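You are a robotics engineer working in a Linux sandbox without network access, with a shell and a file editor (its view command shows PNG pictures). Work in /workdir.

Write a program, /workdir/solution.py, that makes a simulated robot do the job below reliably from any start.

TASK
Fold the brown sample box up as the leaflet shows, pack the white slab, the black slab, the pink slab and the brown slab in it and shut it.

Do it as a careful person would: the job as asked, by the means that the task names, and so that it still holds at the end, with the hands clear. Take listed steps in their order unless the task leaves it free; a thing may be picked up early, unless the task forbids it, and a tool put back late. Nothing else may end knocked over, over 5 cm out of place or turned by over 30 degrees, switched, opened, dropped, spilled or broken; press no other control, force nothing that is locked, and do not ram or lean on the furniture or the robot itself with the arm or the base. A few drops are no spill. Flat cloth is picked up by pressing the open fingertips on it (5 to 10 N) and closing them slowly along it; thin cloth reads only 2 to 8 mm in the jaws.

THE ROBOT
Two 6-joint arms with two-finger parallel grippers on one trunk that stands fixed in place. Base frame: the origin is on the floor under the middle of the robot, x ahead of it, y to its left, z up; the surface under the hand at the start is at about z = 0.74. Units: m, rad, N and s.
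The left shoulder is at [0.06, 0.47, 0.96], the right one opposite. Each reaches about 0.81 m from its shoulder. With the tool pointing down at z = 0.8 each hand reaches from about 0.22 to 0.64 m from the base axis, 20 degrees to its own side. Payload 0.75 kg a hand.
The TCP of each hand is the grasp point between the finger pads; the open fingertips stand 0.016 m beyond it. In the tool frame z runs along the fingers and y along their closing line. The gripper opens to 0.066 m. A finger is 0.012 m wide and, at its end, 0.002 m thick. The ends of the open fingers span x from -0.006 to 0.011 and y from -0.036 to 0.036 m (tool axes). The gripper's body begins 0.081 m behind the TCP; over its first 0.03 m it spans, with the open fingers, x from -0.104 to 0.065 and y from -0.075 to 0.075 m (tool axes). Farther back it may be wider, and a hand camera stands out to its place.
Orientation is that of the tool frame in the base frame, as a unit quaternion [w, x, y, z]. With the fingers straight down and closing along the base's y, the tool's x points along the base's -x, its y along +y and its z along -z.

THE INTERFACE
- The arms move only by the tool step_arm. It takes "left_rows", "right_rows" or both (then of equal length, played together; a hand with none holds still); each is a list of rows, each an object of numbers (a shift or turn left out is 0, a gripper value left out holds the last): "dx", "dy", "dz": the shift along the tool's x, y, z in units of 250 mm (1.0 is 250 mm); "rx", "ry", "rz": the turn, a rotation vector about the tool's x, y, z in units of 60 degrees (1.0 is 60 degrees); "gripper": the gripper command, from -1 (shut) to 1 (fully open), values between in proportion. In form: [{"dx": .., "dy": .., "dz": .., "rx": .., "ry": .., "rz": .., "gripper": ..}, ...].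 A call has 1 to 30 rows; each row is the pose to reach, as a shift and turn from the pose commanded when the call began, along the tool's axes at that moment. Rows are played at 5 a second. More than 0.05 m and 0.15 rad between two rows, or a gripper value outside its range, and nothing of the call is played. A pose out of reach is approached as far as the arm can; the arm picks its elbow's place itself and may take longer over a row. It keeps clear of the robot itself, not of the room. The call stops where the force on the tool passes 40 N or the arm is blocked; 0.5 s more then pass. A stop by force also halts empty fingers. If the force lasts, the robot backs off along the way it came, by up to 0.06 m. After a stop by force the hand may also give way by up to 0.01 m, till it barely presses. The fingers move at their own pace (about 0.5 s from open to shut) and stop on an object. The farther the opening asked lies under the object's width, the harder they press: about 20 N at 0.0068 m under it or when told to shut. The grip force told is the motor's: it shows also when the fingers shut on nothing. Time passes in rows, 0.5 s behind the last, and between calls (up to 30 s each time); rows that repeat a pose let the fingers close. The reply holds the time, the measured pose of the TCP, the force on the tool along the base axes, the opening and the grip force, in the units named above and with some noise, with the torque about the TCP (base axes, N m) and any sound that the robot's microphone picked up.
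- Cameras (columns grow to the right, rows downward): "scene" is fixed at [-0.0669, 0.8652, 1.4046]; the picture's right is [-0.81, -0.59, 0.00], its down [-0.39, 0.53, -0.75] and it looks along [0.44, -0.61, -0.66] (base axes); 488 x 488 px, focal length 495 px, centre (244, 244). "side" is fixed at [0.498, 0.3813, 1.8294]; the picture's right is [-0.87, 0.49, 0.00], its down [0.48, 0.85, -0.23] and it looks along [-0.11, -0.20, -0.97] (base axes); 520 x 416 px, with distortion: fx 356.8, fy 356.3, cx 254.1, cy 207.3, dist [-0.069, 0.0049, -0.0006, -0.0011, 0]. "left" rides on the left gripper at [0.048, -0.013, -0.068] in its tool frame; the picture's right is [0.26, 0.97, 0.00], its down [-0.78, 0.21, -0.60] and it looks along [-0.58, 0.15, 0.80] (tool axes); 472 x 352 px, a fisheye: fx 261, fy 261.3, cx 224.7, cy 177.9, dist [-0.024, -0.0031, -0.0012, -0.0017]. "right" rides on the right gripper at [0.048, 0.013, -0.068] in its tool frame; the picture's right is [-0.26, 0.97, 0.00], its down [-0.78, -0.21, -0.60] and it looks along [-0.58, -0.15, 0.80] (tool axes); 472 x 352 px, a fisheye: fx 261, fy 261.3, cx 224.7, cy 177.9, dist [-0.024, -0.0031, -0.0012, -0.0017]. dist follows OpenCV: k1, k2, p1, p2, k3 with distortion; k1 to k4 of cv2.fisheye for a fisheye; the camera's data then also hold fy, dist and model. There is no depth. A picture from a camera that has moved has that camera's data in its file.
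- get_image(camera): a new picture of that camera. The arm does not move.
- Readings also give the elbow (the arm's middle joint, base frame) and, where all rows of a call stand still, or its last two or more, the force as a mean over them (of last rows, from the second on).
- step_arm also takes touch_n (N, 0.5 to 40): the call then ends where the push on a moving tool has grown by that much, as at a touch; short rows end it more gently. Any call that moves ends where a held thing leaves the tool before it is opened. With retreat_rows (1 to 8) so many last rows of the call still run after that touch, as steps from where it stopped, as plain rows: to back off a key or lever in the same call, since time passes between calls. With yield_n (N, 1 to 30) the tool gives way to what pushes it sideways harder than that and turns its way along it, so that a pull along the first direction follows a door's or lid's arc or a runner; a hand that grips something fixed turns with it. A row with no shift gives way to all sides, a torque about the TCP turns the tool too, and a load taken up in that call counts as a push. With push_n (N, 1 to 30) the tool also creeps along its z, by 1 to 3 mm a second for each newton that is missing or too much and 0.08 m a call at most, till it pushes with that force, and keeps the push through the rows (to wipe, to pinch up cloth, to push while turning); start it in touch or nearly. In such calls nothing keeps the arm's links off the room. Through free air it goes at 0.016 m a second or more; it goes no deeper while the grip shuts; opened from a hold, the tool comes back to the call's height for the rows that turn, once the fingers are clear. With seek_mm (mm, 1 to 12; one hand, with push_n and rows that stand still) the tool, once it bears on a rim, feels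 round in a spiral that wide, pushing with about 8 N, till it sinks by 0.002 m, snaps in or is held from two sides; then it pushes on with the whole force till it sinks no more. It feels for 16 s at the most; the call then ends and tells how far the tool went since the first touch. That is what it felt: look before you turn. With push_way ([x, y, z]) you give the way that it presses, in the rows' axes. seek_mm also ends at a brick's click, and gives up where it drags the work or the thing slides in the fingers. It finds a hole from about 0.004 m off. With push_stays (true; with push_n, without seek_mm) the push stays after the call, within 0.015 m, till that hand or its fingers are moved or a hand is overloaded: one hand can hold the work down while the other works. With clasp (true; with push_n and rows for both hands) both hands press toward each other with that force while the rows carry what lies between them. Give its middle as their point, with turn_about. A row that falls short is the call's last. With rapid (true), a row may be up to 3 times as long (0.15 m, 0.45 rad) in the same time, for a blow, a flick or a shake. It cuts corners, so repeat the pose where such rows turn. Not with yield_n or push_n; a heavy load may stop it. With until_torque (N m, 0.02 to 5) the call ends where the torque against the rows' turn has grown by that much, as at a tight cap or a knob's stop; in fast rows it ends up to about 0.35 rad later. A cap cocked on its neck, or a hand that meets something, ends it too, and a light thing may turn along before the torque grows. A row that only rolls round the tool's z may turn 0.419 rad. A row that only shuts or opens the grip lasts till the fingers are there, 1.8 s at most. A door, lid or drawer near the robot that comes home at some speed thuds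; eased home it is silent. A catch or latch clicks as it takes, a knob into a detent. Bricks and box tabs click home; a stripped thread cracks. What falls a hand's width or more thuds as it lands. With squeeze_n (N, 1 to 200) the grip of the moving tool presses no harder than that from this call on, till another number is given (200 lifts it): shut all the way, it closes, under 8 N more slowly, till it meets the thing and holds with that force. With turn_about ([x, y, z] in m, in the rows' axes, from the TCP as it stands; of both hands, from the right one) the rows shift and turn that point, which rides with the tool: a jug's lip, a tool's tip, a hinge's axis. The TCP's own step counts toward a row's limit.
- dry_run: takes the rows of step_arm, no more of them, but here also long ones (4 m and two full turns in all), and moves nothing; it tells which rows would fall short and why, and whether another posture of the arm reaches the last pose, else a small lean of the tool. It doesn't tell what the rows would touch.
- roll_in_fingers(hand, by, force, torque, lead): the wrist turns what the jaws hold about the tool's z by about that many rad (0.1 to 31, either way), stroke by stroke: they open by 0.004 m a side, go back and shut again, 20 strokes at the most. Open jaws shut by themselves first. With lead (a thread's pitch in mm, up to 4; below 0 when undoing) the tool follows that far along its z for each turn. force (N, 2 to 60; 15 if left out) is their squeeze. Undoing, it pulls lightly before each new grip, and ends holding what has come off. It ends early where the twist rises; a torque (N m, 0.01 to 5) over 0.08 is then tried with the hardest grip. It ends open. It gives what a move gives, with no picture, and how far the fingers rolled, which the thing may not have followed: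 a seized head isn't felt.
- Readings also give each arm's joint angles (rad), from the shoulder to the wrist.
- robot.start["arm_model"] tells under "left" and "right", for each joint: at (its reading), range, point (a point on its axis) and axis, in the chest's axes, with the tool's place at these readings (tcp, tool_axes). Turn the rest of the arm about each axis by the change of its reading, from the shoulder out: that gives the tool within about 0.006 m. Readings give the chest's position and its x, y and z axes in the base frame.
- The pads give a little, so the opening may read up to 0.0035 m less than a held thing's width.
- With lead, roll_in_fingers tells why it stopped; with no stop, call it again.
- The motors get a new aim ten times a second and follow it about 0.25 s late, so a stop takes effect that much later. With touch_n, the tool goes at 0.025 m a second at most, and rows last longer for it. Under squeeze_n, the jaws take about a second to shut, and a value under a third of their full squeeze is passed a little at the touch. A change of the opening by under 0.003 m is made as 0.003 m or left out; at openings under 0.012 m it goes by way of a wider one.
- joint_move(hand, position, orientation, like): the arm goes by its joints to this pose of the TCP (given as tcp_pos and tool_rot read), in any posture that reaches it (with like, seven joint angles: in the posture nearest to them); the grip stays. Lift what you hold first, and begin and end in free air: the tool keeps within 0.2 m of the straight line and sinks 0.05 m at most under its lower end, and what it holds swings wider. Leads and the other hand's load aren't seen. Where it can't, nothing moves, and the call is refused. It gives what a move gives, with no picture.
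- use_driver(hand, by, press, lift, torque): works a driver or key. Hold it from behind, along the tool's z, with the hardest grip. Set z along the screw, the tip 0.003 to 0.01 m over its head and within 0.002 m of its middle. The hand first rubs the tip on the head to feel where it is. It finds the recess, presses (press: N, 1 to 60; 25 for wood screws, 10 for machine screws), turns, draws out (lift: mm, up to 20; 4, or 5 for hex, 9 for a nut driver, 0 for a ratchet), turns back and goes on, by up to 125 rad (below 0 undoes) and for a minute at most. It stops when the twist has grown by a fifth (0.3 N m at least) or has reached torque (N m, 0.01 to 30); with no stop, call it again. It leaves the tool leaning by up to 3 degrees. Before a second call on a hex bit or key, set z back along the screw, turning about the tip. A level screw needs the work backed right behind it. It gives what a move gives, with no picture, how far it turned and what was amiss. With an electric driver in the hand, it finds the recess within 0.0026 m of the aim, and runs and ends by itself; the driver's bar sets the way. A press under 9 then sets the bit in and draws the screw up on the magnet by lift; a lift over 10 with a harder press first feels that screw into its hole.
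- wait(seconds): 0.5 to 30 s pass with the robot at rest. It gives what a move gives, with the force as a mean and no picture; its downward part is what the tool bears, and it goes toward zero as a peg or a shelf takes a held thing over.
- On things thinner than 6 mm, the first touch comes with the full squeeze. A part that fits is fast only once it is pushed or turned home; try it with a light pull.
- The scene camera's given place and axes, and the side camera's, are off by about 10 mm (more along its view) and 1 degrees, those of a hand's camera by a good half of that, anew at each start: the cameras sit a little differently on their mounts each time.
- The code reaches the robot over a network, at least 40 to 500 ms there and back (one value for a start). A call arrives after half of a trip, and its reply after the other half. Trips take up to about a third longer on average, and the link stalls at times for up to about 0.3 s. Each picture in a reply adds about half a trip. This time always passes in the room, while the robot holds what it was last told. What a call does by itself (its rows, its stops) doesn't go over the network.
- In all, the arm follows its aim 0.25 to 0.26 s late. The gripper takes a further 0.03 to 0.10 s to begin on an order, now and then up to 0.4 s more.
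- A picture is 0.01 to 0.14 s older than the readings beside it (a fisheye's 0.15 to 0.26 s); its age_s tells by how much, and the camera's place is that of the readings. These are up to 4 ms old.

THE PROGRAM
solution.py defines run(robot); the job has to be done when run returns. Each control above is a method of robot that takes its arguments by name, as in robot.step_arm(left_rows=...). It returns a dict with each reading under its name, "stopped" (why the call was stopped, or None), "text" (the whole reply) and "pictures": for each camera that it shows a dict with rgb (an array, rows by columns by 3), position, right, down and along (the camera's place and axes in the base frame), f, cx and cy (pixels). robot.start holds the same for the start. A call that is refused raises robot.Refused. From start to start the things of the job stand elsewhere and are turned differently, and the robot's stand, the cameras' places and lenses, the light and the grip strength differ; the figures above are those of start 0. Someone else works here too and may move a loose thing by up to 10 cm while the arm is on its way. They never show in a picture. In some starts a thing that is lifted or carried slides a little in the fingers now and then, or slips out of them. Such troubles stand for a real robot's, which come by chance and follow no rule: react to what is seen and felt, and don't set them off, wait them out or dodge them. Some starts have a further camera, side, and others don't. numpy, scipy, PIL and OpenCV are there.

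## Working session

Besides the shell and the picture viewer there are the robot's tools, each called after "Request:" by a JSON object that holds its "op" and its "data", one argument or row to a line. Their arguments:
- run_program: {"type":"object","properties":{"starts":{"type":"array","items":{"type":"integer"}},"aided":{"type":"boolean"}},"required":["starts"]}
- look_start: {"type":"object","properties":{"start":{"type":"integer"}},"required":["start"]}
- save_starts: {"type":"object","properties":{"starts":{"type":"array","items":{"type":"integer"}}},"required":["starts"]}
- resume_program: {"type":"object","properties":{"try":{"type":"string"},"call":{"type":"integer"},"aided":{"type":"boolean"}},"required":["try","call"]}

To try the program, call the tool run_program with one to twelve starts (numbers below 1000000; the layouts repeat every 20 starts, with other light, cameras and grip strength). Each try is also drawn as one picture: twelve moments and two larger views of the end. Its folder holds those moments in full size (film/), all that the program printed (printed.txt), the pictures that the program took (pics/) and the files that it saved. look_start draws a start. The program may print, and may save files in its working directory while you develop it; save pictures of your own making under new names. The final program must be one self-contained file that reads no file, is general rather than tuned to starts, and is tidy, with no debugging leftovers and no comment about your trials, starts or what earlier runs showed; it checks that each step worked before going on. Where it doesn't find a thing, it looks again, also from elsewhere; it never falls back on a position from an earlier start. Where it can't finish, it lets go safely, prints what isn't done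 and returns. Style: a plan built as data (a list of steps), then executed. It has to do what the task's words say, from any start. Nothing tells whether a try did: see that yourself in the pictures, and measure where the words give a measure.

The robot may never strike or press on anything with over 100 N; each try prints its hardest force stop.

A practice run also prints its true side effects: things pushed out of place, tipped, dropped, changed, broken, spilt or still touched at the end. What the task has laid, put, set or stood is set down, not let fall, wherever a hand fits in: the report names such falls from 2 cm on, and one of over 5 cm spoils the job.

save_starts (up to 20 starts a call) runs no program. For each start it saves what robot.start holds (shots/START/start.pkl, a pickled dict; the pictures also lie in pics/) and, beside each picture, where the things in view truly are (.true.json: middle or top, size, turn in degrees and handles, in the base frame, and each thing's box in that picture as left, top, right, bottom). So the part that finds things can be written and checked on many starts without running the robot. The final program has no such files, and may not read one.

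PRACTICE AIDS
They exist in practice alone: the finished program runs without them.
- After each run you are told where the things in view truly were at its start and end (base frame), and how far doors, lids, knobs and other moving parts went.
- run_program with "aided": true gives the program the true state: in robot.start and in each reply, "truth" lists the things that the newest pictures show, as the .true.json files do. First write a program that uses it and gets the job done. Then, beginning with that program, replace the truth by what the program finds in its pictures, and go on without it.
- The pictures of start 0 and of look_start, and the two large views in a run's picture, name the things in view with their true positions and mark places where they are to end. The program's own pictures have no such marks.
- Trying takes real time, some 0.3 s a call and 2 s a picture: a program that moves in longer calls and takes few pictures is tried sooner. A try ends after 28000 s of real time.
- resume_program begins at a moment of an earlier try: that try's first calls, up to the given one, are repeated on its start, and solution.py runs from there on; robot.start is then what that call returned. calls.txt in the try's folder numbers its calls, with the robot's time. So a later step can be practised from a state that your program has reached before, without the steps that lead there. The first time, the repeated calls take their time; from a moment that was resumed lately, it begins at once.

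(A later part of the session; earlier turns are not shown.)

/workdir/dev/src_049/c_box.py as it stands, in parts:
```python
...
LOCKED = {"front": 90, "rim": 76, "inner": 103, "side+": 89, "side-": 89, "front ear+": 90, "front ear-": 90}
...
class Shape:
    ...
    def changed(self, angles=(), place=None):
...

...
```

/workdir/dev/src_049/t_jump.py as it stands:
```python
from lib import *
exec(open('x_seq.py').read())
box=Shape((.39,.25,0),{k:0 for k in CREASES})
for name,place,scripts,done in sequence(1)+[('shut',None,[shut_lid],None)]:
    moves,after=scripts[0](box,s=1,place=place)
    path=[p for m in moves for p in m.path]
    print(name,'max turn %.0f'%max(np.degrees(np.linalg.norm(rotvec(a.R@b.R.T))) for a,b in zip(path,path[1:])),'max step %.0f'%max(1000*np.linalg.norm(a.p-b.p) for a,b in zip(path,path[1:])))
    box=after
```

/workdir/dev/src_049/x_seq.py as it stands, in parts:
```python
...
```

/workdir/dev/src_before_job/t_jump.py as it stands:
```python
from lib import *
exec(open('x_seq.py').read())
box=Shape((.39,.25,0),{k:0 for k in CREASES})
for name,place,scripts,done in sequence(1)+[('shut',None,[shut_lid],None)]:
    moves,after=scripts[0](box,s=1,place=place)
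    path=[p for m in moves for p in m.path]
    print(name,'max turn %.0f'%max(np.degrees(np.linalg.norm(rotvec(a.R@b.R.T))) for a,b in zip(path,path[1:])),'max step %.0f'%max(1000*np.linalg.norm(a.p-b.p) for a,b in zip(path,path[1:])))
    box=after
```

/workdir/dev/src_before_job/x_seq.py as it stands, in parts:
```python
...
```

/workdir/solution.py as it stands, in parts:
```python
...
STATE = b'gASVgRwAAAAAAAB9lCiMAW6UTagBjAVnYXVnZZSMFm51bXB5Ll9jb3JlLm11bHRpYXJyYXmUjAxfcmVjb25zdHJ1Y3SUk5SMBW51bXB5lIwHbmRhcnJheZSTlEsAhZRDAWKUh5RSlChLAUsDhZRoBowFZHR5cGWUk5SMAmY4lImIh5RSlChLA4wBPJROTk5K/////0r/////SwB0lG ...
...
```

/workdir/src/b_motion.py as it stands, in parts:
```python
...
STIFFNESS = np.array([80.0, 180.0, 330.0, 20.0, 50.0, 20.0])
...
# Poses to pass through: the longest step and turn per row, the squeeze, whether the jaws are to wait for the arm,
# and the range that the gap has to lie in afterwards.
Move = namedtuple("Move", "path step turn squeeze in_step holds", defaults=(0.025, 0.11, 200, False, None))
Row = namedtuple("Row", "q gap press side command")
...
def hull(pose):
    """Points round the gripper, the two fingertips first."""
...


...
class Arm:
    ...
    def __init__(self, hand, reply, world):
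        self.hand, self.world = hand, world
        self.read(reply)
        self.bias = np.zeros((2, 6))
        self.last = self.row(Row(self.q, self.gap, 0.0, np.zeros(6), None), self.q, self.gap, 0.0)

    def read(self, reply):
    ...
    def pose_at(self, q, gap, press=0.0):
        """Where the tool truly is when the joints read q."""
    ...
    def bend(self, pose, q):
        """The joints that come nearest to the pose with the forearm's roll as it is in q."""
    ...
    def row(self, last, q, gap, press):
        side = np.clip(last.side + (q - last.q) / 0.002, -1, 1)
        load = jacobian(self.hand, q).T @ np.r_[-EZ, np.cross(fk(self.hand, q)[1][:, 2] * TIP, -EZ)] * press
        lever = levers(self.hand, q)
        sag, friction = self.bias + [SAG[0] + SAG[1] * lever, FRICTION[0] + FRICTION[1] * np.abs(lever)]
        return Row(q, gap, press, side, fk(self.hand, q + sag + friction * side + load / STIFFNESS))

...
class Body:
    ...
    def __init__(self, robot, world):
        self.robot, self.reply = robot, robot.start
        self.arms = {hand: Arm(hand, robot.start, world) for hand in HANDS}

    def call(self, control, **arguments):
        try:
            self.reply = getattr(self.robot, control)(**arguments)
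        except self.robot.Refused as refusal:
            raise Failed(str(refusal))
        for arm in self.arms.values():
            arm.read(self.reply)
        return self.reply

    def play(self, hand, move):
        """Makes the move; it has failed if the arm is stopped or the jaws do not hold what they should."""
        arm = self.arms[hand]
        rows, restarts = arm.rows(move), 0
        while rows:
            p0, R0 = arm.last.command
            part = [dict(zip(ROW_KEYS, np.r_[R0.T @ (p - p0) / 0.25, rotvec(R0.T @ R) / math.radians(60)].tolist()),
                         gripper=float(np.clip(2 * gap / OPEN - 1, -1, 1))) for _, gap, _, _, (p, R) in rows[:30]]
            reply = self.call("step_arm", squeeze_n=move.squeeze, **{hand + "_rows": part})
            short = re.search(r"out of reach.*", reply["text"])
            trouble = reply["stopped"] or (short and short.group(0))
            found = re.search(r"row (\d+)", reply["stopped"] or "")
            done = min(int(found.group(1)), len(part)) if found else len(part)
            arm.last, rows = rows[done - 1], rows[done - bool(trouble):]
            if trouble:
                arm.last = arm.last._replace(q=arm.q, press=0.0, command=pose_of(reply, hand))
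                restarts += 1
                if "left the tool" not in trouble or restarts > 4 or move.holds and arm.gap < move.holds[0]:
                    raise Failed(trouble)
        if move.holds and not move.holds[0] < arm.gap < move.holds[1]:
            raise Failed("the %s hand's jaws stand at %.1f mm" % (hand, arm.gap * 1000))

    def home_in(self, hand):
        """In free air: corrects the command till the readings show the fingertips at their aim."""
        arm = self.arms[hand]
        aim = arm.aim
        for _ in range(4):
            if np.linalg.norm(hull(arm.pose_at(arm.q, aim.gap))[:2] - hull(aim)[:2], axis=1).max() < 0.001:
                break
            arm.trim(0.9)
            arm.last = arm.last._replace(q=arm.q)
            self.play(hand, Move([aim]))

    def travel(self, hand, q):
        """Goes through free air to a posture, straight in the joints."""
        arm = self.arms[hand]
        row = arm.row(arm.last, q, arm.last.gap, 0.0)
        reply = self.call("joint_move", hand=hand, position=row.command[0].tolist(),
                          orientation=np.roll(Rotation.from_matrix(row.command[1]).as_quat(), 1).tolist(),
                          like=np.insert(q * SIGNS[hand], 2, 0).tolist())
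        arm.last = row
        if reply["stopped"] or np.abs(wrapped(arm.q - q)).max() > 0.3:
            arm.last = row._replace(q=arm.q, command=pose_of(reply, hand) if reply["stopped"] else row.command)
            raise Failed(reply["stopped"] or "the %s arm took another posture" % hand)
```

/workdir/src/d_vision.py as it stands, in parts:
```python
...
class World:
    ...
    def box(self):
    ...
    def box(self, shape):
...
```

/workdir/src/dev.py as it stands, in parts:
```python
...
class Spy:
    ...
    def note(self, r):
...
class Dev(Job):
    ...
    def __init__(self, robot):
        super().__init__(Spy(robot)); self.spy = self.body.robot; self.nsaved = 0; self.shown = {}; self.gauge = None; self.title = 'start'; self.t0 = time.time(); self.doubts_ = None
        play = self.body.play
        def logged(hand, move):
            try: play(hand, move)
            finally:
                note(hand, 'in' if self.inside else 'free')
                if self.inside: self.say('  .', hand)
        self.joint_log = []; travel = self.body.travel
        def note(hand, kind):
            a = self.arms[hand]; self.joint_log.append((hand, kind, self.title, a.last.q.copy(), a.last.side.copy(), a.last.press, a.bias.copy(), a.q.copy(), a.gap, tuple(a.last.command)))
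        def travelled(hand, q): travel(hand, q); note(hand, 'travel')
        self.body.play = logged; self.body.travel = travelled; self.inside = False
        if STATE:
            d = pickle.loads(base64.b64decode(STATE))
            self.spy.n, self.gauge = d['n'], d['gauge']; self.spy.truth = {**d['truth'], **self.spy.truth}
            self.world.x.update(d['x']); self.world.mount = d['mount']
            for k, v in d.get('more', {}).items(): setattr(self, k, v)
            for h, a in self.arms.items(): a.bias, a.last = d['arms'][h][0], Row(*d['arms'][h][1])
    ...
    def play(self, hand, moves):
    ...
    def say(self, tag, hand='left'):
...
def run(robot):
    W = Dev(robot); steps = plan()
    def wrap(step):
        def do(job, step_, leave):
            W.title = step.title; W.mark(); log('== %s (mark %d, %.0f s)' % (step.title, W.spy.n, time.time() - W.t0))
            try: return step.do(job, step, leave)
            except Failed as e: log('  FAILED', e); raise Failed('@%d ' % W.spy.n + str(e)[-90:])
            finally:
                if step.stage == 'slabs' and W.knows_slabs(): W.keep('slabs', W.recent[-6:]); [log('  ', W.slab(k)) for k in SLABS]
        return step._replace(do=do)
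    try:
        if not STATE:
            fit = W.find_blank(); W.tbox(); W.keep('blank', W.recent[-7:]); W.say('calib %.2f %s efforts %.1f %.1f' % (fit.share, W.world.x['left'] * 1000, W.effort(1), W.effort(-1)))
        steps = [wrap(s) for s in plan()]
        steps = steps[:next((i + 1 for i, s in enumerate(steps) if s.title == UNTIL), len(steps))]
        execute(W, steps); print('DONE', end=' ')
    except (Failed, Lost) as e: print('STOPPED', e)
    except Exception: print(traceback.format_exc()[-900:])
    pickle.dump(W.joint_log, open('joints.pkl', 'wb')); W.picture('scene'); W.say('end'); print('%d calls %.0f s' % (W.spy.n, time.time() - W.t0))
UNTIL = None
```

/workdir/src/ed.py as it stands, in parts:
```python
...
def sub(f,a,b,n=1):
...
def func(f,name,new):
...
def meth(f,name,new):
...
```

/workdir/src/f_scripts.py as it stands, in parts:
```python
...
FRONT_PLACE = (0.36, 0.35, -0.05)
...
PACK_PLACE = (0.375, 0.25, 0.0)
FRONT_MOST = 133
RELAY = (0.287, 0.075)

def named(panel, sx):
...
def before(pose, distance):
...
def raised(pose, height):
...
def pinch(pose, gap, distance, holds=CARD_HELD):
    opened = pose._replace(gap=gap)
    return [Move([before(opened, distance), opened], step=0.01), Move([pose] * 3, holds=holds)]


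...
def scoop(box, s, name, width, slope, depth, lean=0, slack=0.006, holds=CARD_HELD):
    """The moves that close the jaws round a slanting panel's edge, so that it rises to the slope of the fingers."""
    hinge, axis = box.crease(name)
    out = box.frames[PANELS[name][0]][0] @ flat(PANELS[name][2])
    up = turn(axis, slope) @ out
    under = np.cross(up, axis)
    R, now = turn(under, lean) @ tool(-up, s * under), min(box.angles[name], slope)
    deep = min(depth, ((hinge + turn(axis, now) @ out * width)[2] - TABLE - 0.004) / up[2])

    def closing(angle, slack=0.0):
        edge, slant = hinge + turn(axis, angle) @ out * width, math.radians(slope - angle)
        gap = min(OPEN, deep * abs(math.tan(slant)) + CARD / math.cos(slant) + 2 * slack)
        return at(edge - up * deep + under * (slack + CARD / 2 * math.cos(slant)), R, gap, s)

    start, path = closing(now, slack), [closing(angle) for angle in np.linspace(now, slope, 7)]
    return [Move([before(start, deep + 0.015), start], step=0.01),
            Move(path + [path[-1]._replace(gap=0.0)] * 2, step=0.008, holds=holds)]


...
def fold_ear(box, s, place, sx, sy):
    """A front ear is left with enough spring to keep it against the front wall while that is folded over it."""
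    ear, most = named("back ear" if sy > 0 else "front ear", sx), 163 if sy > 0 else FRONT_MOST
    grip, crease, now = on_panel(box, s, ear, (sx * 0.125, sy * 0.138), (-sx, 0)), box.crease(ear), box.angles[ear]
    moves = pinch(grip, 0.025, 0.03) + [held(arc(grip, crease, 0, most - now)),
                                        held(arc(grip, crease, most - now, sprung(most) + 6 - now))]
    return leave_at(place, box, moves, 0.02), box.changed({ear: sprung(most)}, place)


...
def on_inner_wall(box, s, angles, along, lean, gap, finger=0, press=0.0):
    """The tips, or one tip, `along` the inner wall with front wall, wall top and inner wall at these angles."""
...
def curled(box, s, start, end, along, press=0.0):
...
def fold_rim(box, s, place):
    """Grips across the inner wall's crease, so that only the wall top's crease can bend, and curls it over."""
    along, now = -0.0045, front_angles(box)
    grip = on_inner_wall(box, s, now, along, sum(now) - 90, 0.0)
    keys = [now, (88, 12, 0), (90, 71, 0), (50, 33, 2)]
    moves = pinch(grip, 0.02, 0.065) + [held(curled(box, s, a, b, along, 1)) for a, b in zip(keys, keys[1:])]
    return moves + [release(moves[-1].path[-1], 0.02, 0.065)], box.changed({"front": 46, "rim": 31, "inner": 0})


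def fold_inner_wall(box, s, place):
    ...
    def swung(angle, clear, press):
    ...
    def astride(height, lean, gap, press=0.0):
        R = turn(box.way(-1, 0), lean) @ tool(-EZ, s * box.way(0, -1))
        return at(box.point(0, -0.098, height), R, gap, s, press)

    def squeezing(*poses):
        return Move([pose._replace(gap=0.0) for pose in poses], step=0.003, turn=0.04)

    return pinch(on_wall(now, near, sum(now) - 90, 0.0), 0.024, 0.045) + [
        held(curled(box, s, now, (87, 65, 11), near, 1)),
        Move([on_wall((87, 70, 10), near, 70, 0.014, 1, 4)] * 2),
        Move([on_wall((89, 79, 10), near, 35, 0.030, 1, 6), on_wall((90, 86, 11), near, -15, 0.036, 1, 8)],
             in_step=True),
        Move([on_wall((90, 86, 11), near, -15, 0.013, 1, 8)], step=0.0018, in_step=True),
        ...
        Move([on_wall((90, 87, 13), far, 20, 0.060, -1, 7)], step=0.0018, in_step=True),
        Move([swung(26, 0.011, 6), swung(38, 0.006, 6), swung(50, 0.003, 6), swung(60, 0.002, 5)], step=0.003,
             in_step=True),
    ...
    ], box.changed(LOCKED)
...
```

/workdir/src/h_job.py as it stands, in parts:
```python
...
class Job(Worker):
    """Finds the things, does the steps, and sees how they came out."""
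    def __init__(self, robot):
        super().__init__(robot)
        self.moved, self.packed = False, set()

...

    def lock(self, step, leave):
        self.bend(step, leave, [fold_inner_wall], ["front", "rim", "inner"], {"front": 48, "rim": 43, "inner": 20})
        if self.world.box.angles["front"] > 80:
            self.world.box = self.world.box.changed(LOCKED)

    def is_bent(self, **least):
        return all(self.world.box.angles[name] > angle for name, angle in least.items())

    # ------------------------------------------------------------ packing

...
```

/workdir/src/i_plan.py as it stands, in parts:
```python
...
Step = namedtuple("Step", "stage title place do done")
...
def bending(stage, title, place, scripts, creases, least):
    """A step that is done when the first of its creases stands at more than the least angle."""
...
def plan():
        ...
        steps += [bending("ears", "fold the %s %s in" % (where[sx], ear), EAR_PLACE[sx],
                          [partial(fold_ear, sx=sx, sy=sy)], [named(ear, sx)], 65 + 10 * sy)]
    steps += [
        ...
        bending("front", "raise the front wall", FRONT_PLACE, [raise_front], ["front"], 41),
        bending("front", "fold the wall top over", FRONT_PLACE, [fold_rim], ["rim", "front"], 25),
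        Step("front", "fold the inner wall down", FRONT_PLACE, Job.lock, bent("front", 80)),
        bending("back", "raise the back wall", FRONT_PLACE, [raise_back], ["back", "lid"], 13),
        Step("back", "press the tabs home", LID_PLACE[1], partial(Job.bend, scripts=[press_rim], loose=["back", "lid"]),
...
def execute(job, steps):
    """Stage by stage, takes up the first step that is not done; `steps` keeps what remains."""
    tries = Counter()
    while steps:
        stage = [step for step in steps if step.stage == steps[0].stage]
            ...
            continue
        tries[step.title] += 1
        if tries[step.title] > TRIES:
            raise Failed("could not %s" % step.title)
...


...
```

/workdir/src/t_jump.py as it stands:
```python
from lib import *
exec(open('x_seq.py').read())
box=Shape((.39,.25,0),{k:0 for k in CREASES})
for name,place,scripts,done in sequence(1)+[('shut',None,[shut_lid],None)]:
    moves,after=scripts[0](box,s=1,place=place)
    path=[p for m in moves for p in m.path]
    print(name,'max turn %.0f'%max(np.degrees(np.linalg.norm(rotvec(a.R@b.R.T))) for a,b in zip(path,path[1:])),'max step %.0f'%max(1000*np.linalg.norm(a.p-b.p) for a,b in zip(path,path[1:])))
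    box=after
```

```bash
cd /workdir/src; export PYTHONPATH=/workdir/src; cat ed.py; cat > /tmp/e.py <<'E'
from ed import *
sub('b_motion.py','''# and the range that the gap has to lie in afterwards.
Move = namedtuple("Move", "path step turn squeeze in_step holds", defaults=(0.025, 0.11, 200, False, None))''',
'''# the range that the gap has to lie in afterwards, and whether the last pose is to be met exactly.
Move = namedtuple("Move", "path step turn squeeze in_step holds exact",
                  defaults=(0.025, 0.11, 200, False, None, False))''')
sub('b_motion.py','self.bias = np.zeros((2, 6))','self.bias, self.nudge = np.zeros((2, 6)), np.zeros(6)')
sub('b_motion.py','q + sag + friction * side + load / STIFFNESS','q + self.nudge + sag + friction * side + load / STIFFNESS')
sub('b_motion.py','''arm.gap * 1000))
''','''arm.gap * 1000))
        if move.exact:
            self.home_in(hand)
''')
meth('b_motion.py','home_in','''    def home_in(self, hand):
        """In free air: corrects the command till the readings show the fingertips at their aim."""
        arm = self.arms[hand]
        aim = arm.aim
        for _ in range(3):
            if np.linalg.norm(hull(arm.pose_at(arm.q, aim.gap))[:2] - hull(aim)[:2], axis=1).max() < 0.0012:
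                break
            left = arm.last.q - arm.q
            arm.nudge = np.clip(arm.nudge + left * (left * arm.last.side > 0), -0.012, 0.012)
            arm.last = arm.last._replace(q=arm.q)
            self.play(hand, Move([aim]))
''')
sub('b_motion.py','''        row = arm.row(arm.last, q, arm.last.gap, 0.0)
        reply''','''        arm.nudge = np.zeros(6)
        row = arm.row(arm.last, q, arm.last.gap, 0.0)
        reply''')
sub('f_scripts.py','Move([before(opened, distance), opened], step=0.01), Move([pose] * 3','Move([before(opened, distance), opened], step=0.01, exact=True), Move([pose] * 3')
sub('f_scripts.py','Move([before(start, deep + 0.015), start], step=0.01),','Move([before(start, deep + 0.015), start], step=0.01, exact=True),')
sub('f_scripts.py','FRONT_MOST = 133\n','')
sub('f_scripts.py','''    """A front ear is left with enough spring to keep it against the front wall while that is folded over it."""
    ear, most = named("back ear" if sy > 0 else "front ear", sx), 163 if sy > 0 else FRONT_MOST''','''    ear, most = named("back ear" if sy > 0 else "front ear", sx), 163''')
func('f_scripts.py','curled','''def curled(box, s, start, end, along):
    """The box all but hangs from the jaws: any weight on it would keep the front wall from rising."""
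    return [raised(on_inner_wall(box, s, angles, along, sum(angles) - 90, 0.0), 0.003 * (angles[0] > 62))
            for angles in np.linspace(start, end, 9)[1:]]
''')
sub('f_scripts.py','curled(box, s, a, b, along, 1)','curled(box, s, a, b, along)')
sub('f_scripts.py','curled(box, s, now, (87, 65, 11), near, 1)','curled(box, s, now, (87, 65, 11), near)')
sub('f_scripts.py','''        Move([swung(26''','''        *[Move([on_wall((90, rim, inner), far, 20, 0.060, -1, press)] * 2, step=0.002)
          for rim, inner, press in ((74, 9, 4), (87, 13, 6), (76, 9, 4))],
        Move([swung(26''')
sub('i_plan.py','65 + 10 * sy','74')
sub('i_plan.py','bending("front", "fold the wall top over"','bending("rim", "fold the wall top over"')
sub('i_plan.py','Step("front", "fold the inner wall down"','Step("lock", "fold the inner wall down"')
sub('dev.py','''            try: play(hand, move)
            finally:
                note(hand, 'in' if self.inside else 'free')
                if self.inside: self.say('  .', hand)''','''            self.depth += 1
            try: play(hand, move)
            finally:
                self.depth -= 1; note(hand, 'in' if self.inside else 'free')
                if self.inside and not self.depth: self.say('  .', hand)''')
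sub('dev.py','self.joint_log = [];','self.joint_log = []; self.depth = 0;')
E
python3 /tmp/e.py; ./mk.sh "UNTIL='fold the inner wall down'; TRIES=1" 050_start7 354; python3 t_jump.py 2>&1 | tail -5
```

```text
import re
def sub(f,a,b,n=1):
    s=open(f).read(); assert a in s,(f,a[:50]); open(f,'w').write(s.replace(a,b,n))
def func(f,name,new):
    s=open(f).read(); m=re.search(r'^def %s\(.*?(?=\n\n\n|\n?\Z)'%name,s,re.S|re.M); assert m,name
    open(f,'w').write(s[:m.start()]+new.strip('\n')+s[m.end():])
def meth(f,name,new):
    s=open(f).read(); m=re.search(r'^    def %s\(.*?(?=\n\n    (def |# -|@)|\n\n\n|\n?\Z)'%name,s,re.S|re.M); assert m,name
    new=new.strip('\n'); open(f,'w').write(s[:m.start()-(0 if new else 2)]+new+s[m.end():])
050_start7 call 354
    ~~~~^^^^^^^^^^^^^^^^^^^^^^^^^^^^^^^^^^^^^^^^^^^^^^^^^^^^^^^^^^^^^^^^^^^^^^^^^^^^^^^^^^^^^^^^^^^^^^^^^^^^^^^^^^^^^^^^^^^^^^^^^^^^^^^^^^^^^^^^^^^^^^^^^^^^^^^^^^^^^^^^^^^^^^^^^^^^^^^^^^^^^^
  File "lib", line 14, in <module>
    W.track=[]; W.body.play,W.body.travel=play,travel; W.at_start=lambda c:None
    ^^^^^^
ModuleNotFoundError: No module named 'cv2'
```

```bash
cd /workdir/src; echo $PYTHONPATH; python3 t_jump.py 2>&1 | tail -3 | cut -c1-200; cat > /workdir/e.sh <<'E'
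#!/bin/bash
# e.sh <<'X' python using sub/func/meth X
cd /workdir/src; (echo 'from ed import *'; cat) | python3 -
E
chmod +x /workdir/e.sh
```

```text
wing-1 max turn 26 max step 44
wing+1 max turn 26 max step 44
shut max turn 21 max step 190
```

Request:
{"op": "resume_program", "data": {
  "try": "050_start7",
  "call": 354,
  "aided": true
}}

```text
start 7: the program ran to its end; ended at 782 s after 54 calls; force stops 0; side effects: none; picture: runs/061_start7/film.png
truly, at the start (base frame, m): brown sample box middle [0.316, 0.169, 0.741], turned 10.0 degrees; white slab middle [0.497, -0.215, 0.759], turned 113.0 degrees; brown sample box inside top [0.315, 0.171, 0.743], turned 10.0 degrees; black slab middle [0.465, -0.132, 0.759], turned 108.0 degrees; pink slab middle [0.399, -0.253, 0.759], turned 110.0 degrees; brown slab middle [0.367, -0.17, 0.759], turned 115.0 degrees; brown sample box right side middle [0.431, 0.19, 0.741], turned to 0.0 degrees (shut 90.0, open 0.0); brown sample box right front ear middle [0.453, 0.069, 0.741], turned to -0.0 degrees (shut 90.0, open 0.0); brown sample box front wall middle [0.338, 0.049, 0.741], turned to -0.0 degrees (shut 90.0, open 0.0); brown sample box wall top middle [0.343, 0.02, 0.741], turned to -0.0 degrees (shut 90.0, open 0.0); brown sample box right back ear middle [0.409, 0.31, 0.741], turned to 0.0 degrees (shut 90.0, open 0.0); brown sample box back wall middle [0.294, 0.289, 0.741], turned to -0.0 degrees (shut 90.0, open 0.0); brown sample box inner wall middle [0.348, -0.008, 0.741], turned to 0.0 degrees (shut 90.0, open 0.0); brown sample box left side middle [0.201, 0.148, 0.741], turned to 0.0 degrees (shut 90.0, open 0.0); brown sample box left front ear middle [0.223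, 0.027, 0.741], turned to -0.0 degrees (shut 90.0, open 0.0); brown sample box left back ear middle [0.179, 0.268, 0.741], turned to 0.0 degrees (shut 90.0, open 0.0)
truly, at the end (base frame, m): brown sample box middle [0.357, 0.365, 0.742], turned -4.0 degrees; white slab middle [0.497, -0.215, 0.759], turned 113.0 degrees; brown sample box inside top [0.357, 0.367, 0.743], turned -4.0 degrees; black slab middle [0.465, -0.132, 0.759], turned 108.0 degrees; pink slab middle [0.399, -0.253, 0.759], turned 110.0 degrees; brown slab middle [0.367, -0.17, 0.759], turned 115.0 degrees; brown sample box wall top middle [0.35, 0.272, 0.793], turned to 79.0 degrees (shut 90.0, open 0.0); brown sample box right front ear middle [0.413, 0.268, 0.768], turned to 89.6 degrees (shut 90.0, open 0.0); brown sample box inner wall middle [0.351, 0.276, 0.769], turned to 100.0 degrees (shut 90.0, open 0.0); brown sample box front wall middle [0.35, 0.269, 0.767], turned to 89.6 degrees (shut 90.0, open 0.0); brown sample box right side middle [0.449, 0.359, 0.767], turned to 88.8 degrees (shut 90.0, open 0.0); brown sample box left front ear middle [0.288, 0.277, 0.768], turned to 89.6 degrees (shut 90.0, open 0.0); brown sample box left side middle [0.265, 0.372, 0.767], turned to 88.8 degrees (shut 90.0, open 0.0); brown sample box right back ear middle [0.428, 0.459, 0.768], turned to 79.6 degrees (shut 90.0, open 0.0); brown sample box left back ear middle [0.3, 0.467, 0.768], turned to 82.4 degrees (shut 90.0, open 0.0); sample job board middle [0.432, -0.192, 0.744], turned 111.0 degrees
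truly, parts that move: brown sample box right side turns from 90 (shut) to 0 (open) degrees: 0 at the start, 0 to 124.3 on the way, 88.8 at the end; brown sample box right front ear turns from 90 (shut) to 0 (open) degrees: -0 at the start, -3.7 to 160.5 on the way, 89.6 at the end; brown sample box front wall turns from 90 (shut) to 0 (open) degrees: -0 at the start, -0 to 92.9 on the way, 89.6 at the end; brown sample box wall top turns from 90 (shut) to 0 (open) degrees: -0 at the start, -0 to 97.3 on the way, 79 at the end; brown sample box right back ear turns from 90 (shut) to 0 (open) degrees: 0 at the start, -1.3 to 157.3 on the way, 79.6 at the end; brown sample box back wall turns from 90 (shut) to 0 (open) degrees: -0 at the start, -2.8 to 0.7 on the way, -0 at the end; brown sample box inner wall turns from 90 (shut) to 0 (open) degrees: 0 at the start, 0 to 108.4 on the way, 100 at the end; brown sample box left side turns from 90 (shut) to 0 (open) degrees: 0 at the start, 0 to 90 on the way, 88.8 at the end
DONE 408 calls 148 s
```

```bash
cd /workdir; cut -c1-150 runs/061_start7/log.txt
```

```text
== fold the wall top over (mark 354, 0 s)
  standoff#1 True [-0.1 -0.4  0. ] q0.99 | box 359,356 y-3 S-=73 S+=79 FE-=83 FE+=83 BE-=83 BE+=80 F=43 
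  . e[0 0 1] F[  9 -13  -6] g19.9 | box 359,356 y-3 
  . e[1 0 1] F[  6 -10   0] g2.1/32 | box 359,357 y-3 
  . e[ 1 -1  1] F[11 -8 -4] g2.1/32 | box 360,356 y-3 t1 FE-=88 FE+=89 F=86 R=9 I=4 
  . e[0 0 0] F[-8 -1  9] g2.3/33 | box 359,351 y-3 S-=76 FE-=114 FE+=108 F=93 R=58 I=8 
  . e[ 0 -1  1] F[-8  8  4] g2.1/33 | box 359,356 y-3 FE-=83 FE+=83 F=48 R=34 I=3 
  . e[ 0  1 -1] F[-2  2 -8] g20.2 | box 359,356 y-3 R=27 
  survey#2 q0.92 R35 F50 d[ 0 -1  0] R+8 I-10 | box 359,356 y-3 
== fold the inner wall down (mark 373, 49 s)
  standoff#3 True [ 0.1 -1.   0.3] q0.99 | box 359,356 y-3 
  . e[0 0 0] F[ 6 -7 -5] g24.4 | box 359,356 y-3 
  . e[0 0 0] F[ 5 -6  0] g1.9/33 | box 359,356 y-3 
  . e[-1 -1  0] F[-8 -2  8] g1.9/33 | box 357,349 y-3 FE-=109 FE+=103 F=92 R=54 I=15 
  . e[-1  1  0] F[-6  0 12] g15.1/4 | box 357,351 y-3 S-=80 S+=83 R=60 
  . e[ 0 -1  1] F[-8  8 15] g36.3 | box 357,351 y-3 S-=88 S+=87 R=71 I=26 
  . e[ 0  1 -1] F[-9 10 13] g11.8 | box 357,355 y-3 R=74 
  . e[-1  2 -3] F[ 4 -2  6] g12.6 | box 355,355 y-3 FE-=100 FE+=95 R=81 
  . e[-2  4 -4] F[-4  2 -6] g59.6 | box 355,354 y-3 FE-=89 FE+=89 F=86 R=86 I=22 
  . e[-2  2 -3] F[ 0  1 -6] g59.4 | box 355,353 y-3 F=83 R=76 I=19 
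  . e[-1  2 -3] F[ 4 -1  8] g59.4 | box 356,352 y-3 R=81 I=26 
  . e[-2  1 -3] F[-1  0 -6] g59.4 | box 355,351 y-3 R=76 I=19 
  . e[-2  2 -3] F[-11   8   8] g29.4 | box 354,355 y-4 S+=90 F=89 R=97 I=53 
  . e[ 0  2 -2] F[-5  6  1] g20.6/30 | box 356,356 y-3 R=92 I=69 
  . e[-1 -1 -2] F[-10   8   2] g9.7/27 | box 356,358 y-3 R=70 I=108 
  . e[-1  0 -2] F[-10   9   2] g9.5/26 | box 356,357 y-4 t5 
  . e[-1  1  0] F[11 -9  7] g10.3/29 | box 356,356 y-4 R=80 I=101 heard: click, click
  . e[-4  2 -6] F[ 1 -1  5] g20.8 | box 356,361 y-4 
  . e[-1  0  0] F[-3  1 -8] g65.7 | box 357,365 y-4 
  survey#4 q0.91 F91 R61 I122 d[0 1 0] R-18 I+22 | box 357,365 y-4 
end | box 357,365 y-4 
```

```bash
cd /workdir; ./e.sh <<'E'
sub('b_motion.py','self.robot, self.reply = robot, robot.start','self.robot, self.reply, self.clicks = robot, robot.start, 0')
sub('b_motion.py','''            arm.read(self.reply)
''','''            arm.read(self.reply)
        self.clicks += " ".join(re.findall(r"heard:.*", self.reply["text"])).count("click")
''')
sub('h_job.py','self.moved, self.packed = False, set()','self.moved, self.packed, self.tries = False, set(), Counter()')
meth('h_job.py','lock','''    def lock(self, step, leave):
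        self.body.clicks = 0
        self.bend(step, leave, [fold_inner_wall], ["front", "rim", "inner"], {"front": 48, "rim": 43, "inner": 20})
        if self.world.box.angles["front"] > 80:
            self.world.box = self.world.box.changed(LOCKED)

    def has_clicked(self):
        return self.body.clicks > 0 or self.tries["click the tabs in"] > 1
''')
sub('i_plan.py','''        bending("back", "raise''','''        Step("lock", "click the tabs in", FRONT_PLACE, partial(Job.bend, scripts=[press_rim], loose=["front"]),
             Job.has_clicked),
        bending("back", "raise''')
sub('i_plan.py','    tries = Counter()\n','')
sub('i_plan.py','tries[step.title] +=','job.tries[step.title] +=')
sub('i_plan.py','if tries[step.title]','if job.tries[step.title]')
sub('dev.py',"""        steps = steps[:next(""","""        if STATE and FROM: steps = steps[next(i for i, s in enumerate(steps) if s.stage == FROM):]
        steps = steps[:next(""")
sub('dev.py','UNTIL = None','UNTIL = FROM = None')
E
cd src; ./mk.sh "TRIES=2" 061_start7 373
```

```text
061_start7 call 373
```

Request:
{"op": "resume_program", "data": {
  "try": "061_start7",
  "call": 373,
  "aided": true
}}

```text
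start 7: the program ran to its end; ended at 1104 s after 229 calls; force stops 0; side effects: none; picture: runs/062_start7/film.png
truly, at the start (base frame, m): brown sample box middle [0.316, 0.169, 0.741], turned 10.0 degrees; white slab middle [0.497, -0.215, 0.759], turned 113.0 degrees; brown sample box inside top [0.315, 0.171, 0.743], turned 10.0 degrees; black slab middle [0.465, -0.132, 0.759], turned 108.0 degrees; pink slab middle [0.399, -0.253, 0.759], turned 110.0 degrees; brown slab middle [0.367, -0.17, 0.759], turned 115.0 degrees; brown sample box right side middle [0.431, 0.19, 0.741], turned to 0.0 degrees (shut 90.0, open 0.0); brown sample box right front ear middle [0.453, 0.069, 0.741], turned to -0.0 degrees (shut 90.0, open 0.0); brown sample box front wall middle [0.338, 0.049, 0.741], turned to -0.0 degrees (shut 90.0, open 0.0); brown sample box wall top middle [0.343, 0.02, 0.741], turned to -0.0 degrees (shut 90.0, open 0.0); brown sample box right back ear middle [0.409, 0.31, 0.741], turned to 0.0 degrees (shut 90.0, open 0.0); brown sample box back wall middle [0.294, 0.289, 0.741], turned to -0.0 degrees (shut 90.0, open 0.0); brown sample box inner wall middle [0.348, -0.008, 0.741], turned to 0.0 degrees (shut 90.0, open 0.0); brown sample box left side middle [0.201, 0.148, 0.741], turned to 0.0 degrees (shut 90.0, open 0.0); brown sample box left front ear middle [0.223, 0.027, 0.741], turned to -0.0 degrees (shut 90.0, open 0.0); brown sample box left back ear middle [0.179, 0.268, 0.741], turned to 0.0 degrees (shut 90.0, open 0.0)
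truly, at the end (base frame, m): brown sample box middle [0.384, 0.226, 0.741], turned -1.0 degrees; white slab middle [0.497, -0.215, 0.759], turned 113.0 degrees; brown sample box inside top [0.384, 0.227, 0.743], turned -1.0 degrees; black slab middle [0.465, -0.132, 0.759], turned 108.0 degrees; pink slab middle [0.399, -0.253, 0.759], turned 110.0 degrees; brown slab middle [0.367, -0.17, 0.759], turned 115.0 degrees; brown sample box right lid wing middle [0.487, 0.45, 0.812], turned to 44.6 degrees (shut 90.0, open 0.0); brown sample box right back ear middle [0.448, 0.323, 0.767], turned to 81.2 degrees (shut 90.0, open 0.0); brown sample box lid middle [0.386, 0.453, 0.798], turned to 3.4 degrees (shut 90.0, open 0.0); brown sample box back wall middle [0.385, 0.346, 0.751], turned to 21.0 degrees (shut 90.0, open 0.0); brown sample box right side middle [0.476, 0.225, 0.767], turned to 89.1 degrees (shut 90.0, open 0.0); brown sample box left back ear middle [0.321, 0.323, 0.767], turned to 82.5 degrees (shut 90.0, open 0.0); brown sample box left lid wing middle [0.299, 0.449, 0.817], turned to 92.1 degrees (shut 90.0, open 0.0); brown sample box lid flap middle [0.387, 0.543, 0.856], turned to 48.4 degrees (shut 90.0, open 0.0); brown sample box wall top middle [0.383, 0.132, 0.793], turned to 90.0 degrees (shut 90.0, open 0.0); brown sample box left side middle [0.292, 0.226, 0.767], turned to 89.2 degrees (shut 90.0, open 0.0)
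truly, parts that move: brown sample box right side turns from 90 (shut) to 0 (open) degrees: 0 at the start, 0 to 90.1 on the way, 89.1 at the end; brown sample box right front ear turns from 90 (shut) to 0 (open) degrees: -0 at the start, -0 to 107.6 on the way, 89.6 at the end; brown sample box front wall turns from 90 (shut) to 0 (open) degrees: -0 at the start, -0 to 92.9 on the way, 89.4 at the end; brown sample box wall top turns from 90 (shut) to 0 (open) degrees: -0 at the start, -0 to 97.5 on the way, 90 at the end; brown sample box right back ear turns from 90 (shut) to 0 (open) degrees: 0 at the start, 0 to 88.9 on the way, 81.2 at the end; brown sample box back wall turns from 90 (shut) to 0 (open) degrees: -0 at the start, -2.4 to 81.7 on the way, 21 at the end; brown sample box inner wall turns from 90 (shut) to 0 (open) degrees: 0 at the start, 0 to 105.5 on the way, 89.2 at the end; brown sample box left side turns from 90 (shut) to 0 (open) degrees: 0 at the start, 0 to 90.1 on the way, 89.2 at the end
STOPPED could not fold the near wing in
602 calls 483 s
```

```bash
cd /workdir; cut -c1-150 runs/062_start7/log.txt | tail -n +15
```

```text
  . e[ 0  3 -1] F[-6  5  2] g21.8/32 | box 356,357 y-3 I=62 
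  . e[-1  0 -1] F[-8  6  3] g13.2/28 | box 356,357 y-3 R=74 I=98 
  . e[-1  0 -2] F[-10   8   2] g11.1/21 | box 355,357 y-3 t3 R=70 I=106 
  . e[0 1 1] F[ 8 -8  6] g10.1/33 | box 356,357 y-4 R=80 I=100 heard: click, click
  . e[-4  3 -6] F[-1  0  4] g20.6 | box 357,362 y-4 
  . e[-1  0  0] F[-2  1 -8] g65.5 | box 357,363 y-4 
  survey#2 q0.91 F90 R71 I119 d[0 1 0] R-9 I+20 | box 357,363 y-4 
== raise the back wall (mark 407, 95 s)
  standoff#3 True [-0.1  0.1 -0.1] q0.84 | box 357,363 y-4 
  . e[ 0 -1  1] F[ 8 -6 -6] g34.7 | box 357,363 y-4 
  . e[0 0 1] F[ 9 -7 -1] g8.4/32 | box 357,364 y-4 
  . e[0 0 1] F[-10  -2   2] g8.6/32 | box 360,394 y-5 t38 B=22 
  . e[ 1 -2  2] F[-9 -4  4] g9.0/33 | box 362,408 y-5 t45 B=26 
  . e[2 0 0] F[-9 -5  3] g9.0/33 | box 364,424 y-5 t55 BE+=85 B=40 
  . e[1 1 1] F[-9 -7  8] g8.8/33 | box 365,468 y-5 t85 BE-=89 BE+=89 B=82 
  . e[2 0 2] F[-12   9   9] g8.4/32 | box 357,364 y-3 BE-=82 BE+=81 R=77 I=104 B=24 
  . e[3 0 2] F[-11  12   6] g8.4/32 | box 387,232 y0 
  . e[ 1  1 -2] F[-3  2 -7] g40.3 | box 387,231 y0 
  survey#4 q0.91 B25 L2 d[0 1 0] W-+6 | box 387,231 y0 L=4 
== press the tabs home (mark 432, 155 s)
  standoff#5 True [-0.5 -1.4  0.2] q0.88 | box 387,231 y0 
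  . e[-1  1  1] F[1 0 4] g65.9 | box 387,231 y0 
  . e[-1  1  0] F[-4  5 15] g65.9 | box 387,231 y0 R=82 I=97 
  . e[-1  2 -1] F[-3  2 28] g65.9 | box 387,231 y0 R=90 I=90 B=21 
  . e[ 0 -1 -3] F[-2  2 -7] g65.9 | box 387,232 y0 
  survey#6 q0.90 B22 L2 d[0 0 0]  | box 387,232 y0 
== raise the far wing (mark 448, 183 s)
  standoff#7 True [-0.8  4.5  0.2] q0.84 | box 387,232 y0 
  . e[2 0 2] F[-10  -6  -1] g35.1 | box 387,232 y0 
  . e[2 0 1] F[1 2 1] g1.9/32 | box 387,232 y0 
  . e[ 1 -2  0] F[15  8 -7] g1.9/33 | box 380,230 y-2 t3 FL=-8 W+=92 
  . e[ 0 -1 -1] F[-13  -6   4] g1.9/33 | box 389,229 y1 FL=-2 W+=47 
  . e[ 1 -2 -1] F[-15 -10   4] g24.8 | box 389,228 y1 
  survey#8 q0.90 W+48 d[ 0  1 -1] W-+5 | box 389,228 y1 
== raise the near wing (mark 469, 224 s)
  standoff#9 True [ 0.1 -2.4 -0. ] q0.94 | box 389,228 y1 
  . e[0 0 1] F[ 3 -3  5] g25.6 | box 389,228 y1 
  . e[1 0 1] F[ 2 -4 11] g1.9/32 | box 389,228 y1 
  . e[-1  0  1] F[-11   8   6] g1.9/32 | box 422,233 y-2 
  . e[ 1  1 -1] F[-3  1 -7] g19.7 | box 423,232 y-2 
  survey#10 q0.87  d[0 1 0] W++6 BE-+4 W-+6 | box 423,232 y-2 
  standoff#11 True [ 0.4 -4.4  0.4] q0.89 | box 423,232 y-2 
  . e[ 0  0 -1] F[ 7  6 -5] g34.9 | box 423,232 y-2 
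  . e[ 0  0 -1] F[ 5  5 -1] g1.9/32 | box 423,232 y-1 t1 W-=5 
  . e[-1 -1  0] F[-10  -5   5] g1.9/33 | box 434,230 y1 t7 L=6 FL=-7 W-=88 
  . e[1 0 0] F[4 2 4] g1.9/32 | box 419,229 y-2 t2 L=2 FL=-2 W-=44 
  . e[ 0 -3  0] F[-3 -4 -7] g24.8 | box 419,229 y-3 
  survey#12 q0.91 W-45 d[-1  0  0]  | box 419,229 y-3 
== fold the flap in (mark 505, 288 s)
  standoff#13 True [ 1.2  0.7 -0. ] q0.96 | box 419,229 y-3 
  . e[1 0 0] F[11  7 -2] g39.9 | box 419,229 y-3 
  . e[ 0 -1  0] F[ 9  6 -5] g3.2/14 | box 418,227 y-3 L=5 FL=21 
  . e[ 1 -1  0] F[4 0 4] g2.5/12 | box 419,226 y-2 t1 FL=98 
  . e[ 0 -1  0] F[-13  -4   0] g2.3/11 | box 416,228 y-3 FL=57 
  . e[ 1 -2 -2] F[15  4 -3] g2.3/11 | box 418,228 y-2 t1 
  . e[ 1 -2 -2] F[-2 -1 -8] g30.2 | box 418,228 y-2 FL=49 
  survey#14 q0.92 FL47 d[0 0 0]  | box 418,228 y-2 
== fold the near wing in (mark 527, 335 s)
  standoff#15 True [0.6 0.5 0.2] q0.95 | box 418,228 y-2 
  . e[0 1 0] F[ 1 -2  5] g34.0 | box 418,228 y-2 
  STOP@533 stopped in row 5 (left hand): the held thing left the tool; the commanded pose is now the measured one
  . e[2 1 3] F[-10   4   3] g1.9/33 | box 422,225 y-1 t4 B=17 W-=73 
  . e[4 2 5] F[-12  -2   4] g2.1/33 | box 418,231 y-3 t20 L=-1 W-=88 
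  . e[5 1 2] F[-14   0   6] g1.9/33 | box 424,234 y-1 t18 W-=142 
  . e[5 1 0] F[13  0  1] g11.8 | box 424,234 y-1 t18 W-=158 
  . e[4 1 0] F[14  1 -2] g18.3 | box 424,234 y-1 t18 W-=161 
  . e[1 1 1] F[12  0 -2] g27.5 | box 424,233 y-1 t18 W-=166 
  . e[1 2 3] F[-13   1  19] g28.1 | box 424,234 y-1 t18 W-=172 
  . e[3 1 3] F[12 -1 -6] g27.5 | box 420,226 y-4 t6 W-=98 
  . e[4 2 3] F[12 -2  0] g1.9/33 | box 421,229 y-2 t6 W-=91 
  . e[3 1 3] F[-11   6   0] g1.9/32 | box 424,227 y-1 t1 B=23 L=10 
  . e[3 2 3] F[12 -4 -5] g1.9/33 | box 390,231 y0 t1 
  . e[2 2 4] F[-2  2 -8] g29.8 | box 390,231 y0 L=3 
  survey#16 q0.88 W-81 d[-1  0  0] W--10 | box 390,231 y0 
== fold the near wing in (mark 555, 393 s)
  standoff#17 True [ 0.8 -0.3  0.3] q0.94 | box 390,231 y0 
  . e[0 0 0] F[-2  3 -8] g24.8 | box 390,231 y0 
  . e[ 1 -1  1] F[-1  2 -2] g1.9/33 | box 391,231 y1 
  . e[1 0 1] F[-10   8   2] g1.9/33 | box 425,231 y-1 
  . e[ 1  0 -1] F[-1  2 -9] g19.7 | box 425,231 y-1 
  survey#18 q0.90  d[ 0  1 -1] W++8 BE-+5 W--10 | box 425,231 y-1 
  standoff#19 True [0.4 0.3 0.1] q0.84 | box 425,231 y-1 
  . e[0 0 0] F[ 3 -3  5] g24.6 | box 425,231 y-1 
  . e[ 0  2 -1] F[ 0 -1  4] g1.9/32 | box 425,231 y-2 W-=80 
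  . e[-1  0  0] F[-9 -1  4] g1.9/32 | box 421,234 y-3 t20 B=19 L=0 W-=89 
  . e[ 1  0 -1] F[-15   1   9] g1.9/32 | box 430,237 y-1 t19 W-=144 
  . e[ 0  1 -1] F[8 1 7] g11.1 | box 430,237 y-1 t19 W-=156 
  . e[-1  1 -1] F[7 0 6] g16.4 | box 430,237 y-1 t19 W-=162 
  . e[-2  0 -2] F[10 -2  0] g28.1 | box 430,236 y-1 t19 W-=172 
  . e[-2  0  3] F[-12   0  26] g28.8/3 | box 430,236 y-1 t19 
  . e[ 0  0 -1] F[12  0 -6] g27.7 | box 426,229 y-4 t9 W-=101 
  . e[ 0 -1  1] F[12 -1  0] g1.9/32 | box 423,230 y-3 t8 W-=92 
  . e[1 1 0] F[-10   5   2] g1.9/32 | box 426,228 y-2 t1 B=22 L=10 
  . e[ 2 -1  0] F[12 -4 -5] g1.9/32 | box 384,226 y-1 t1 
  . e[ 1  1 -1] F[-2  2 -9] g29.8 | box 384,226 y-1 L=3 
  survey#20 q0.90 W-82 d[ 0 -1  0] W--11 | box 384,226 y-1 
end | box 384,226 y-1 
```

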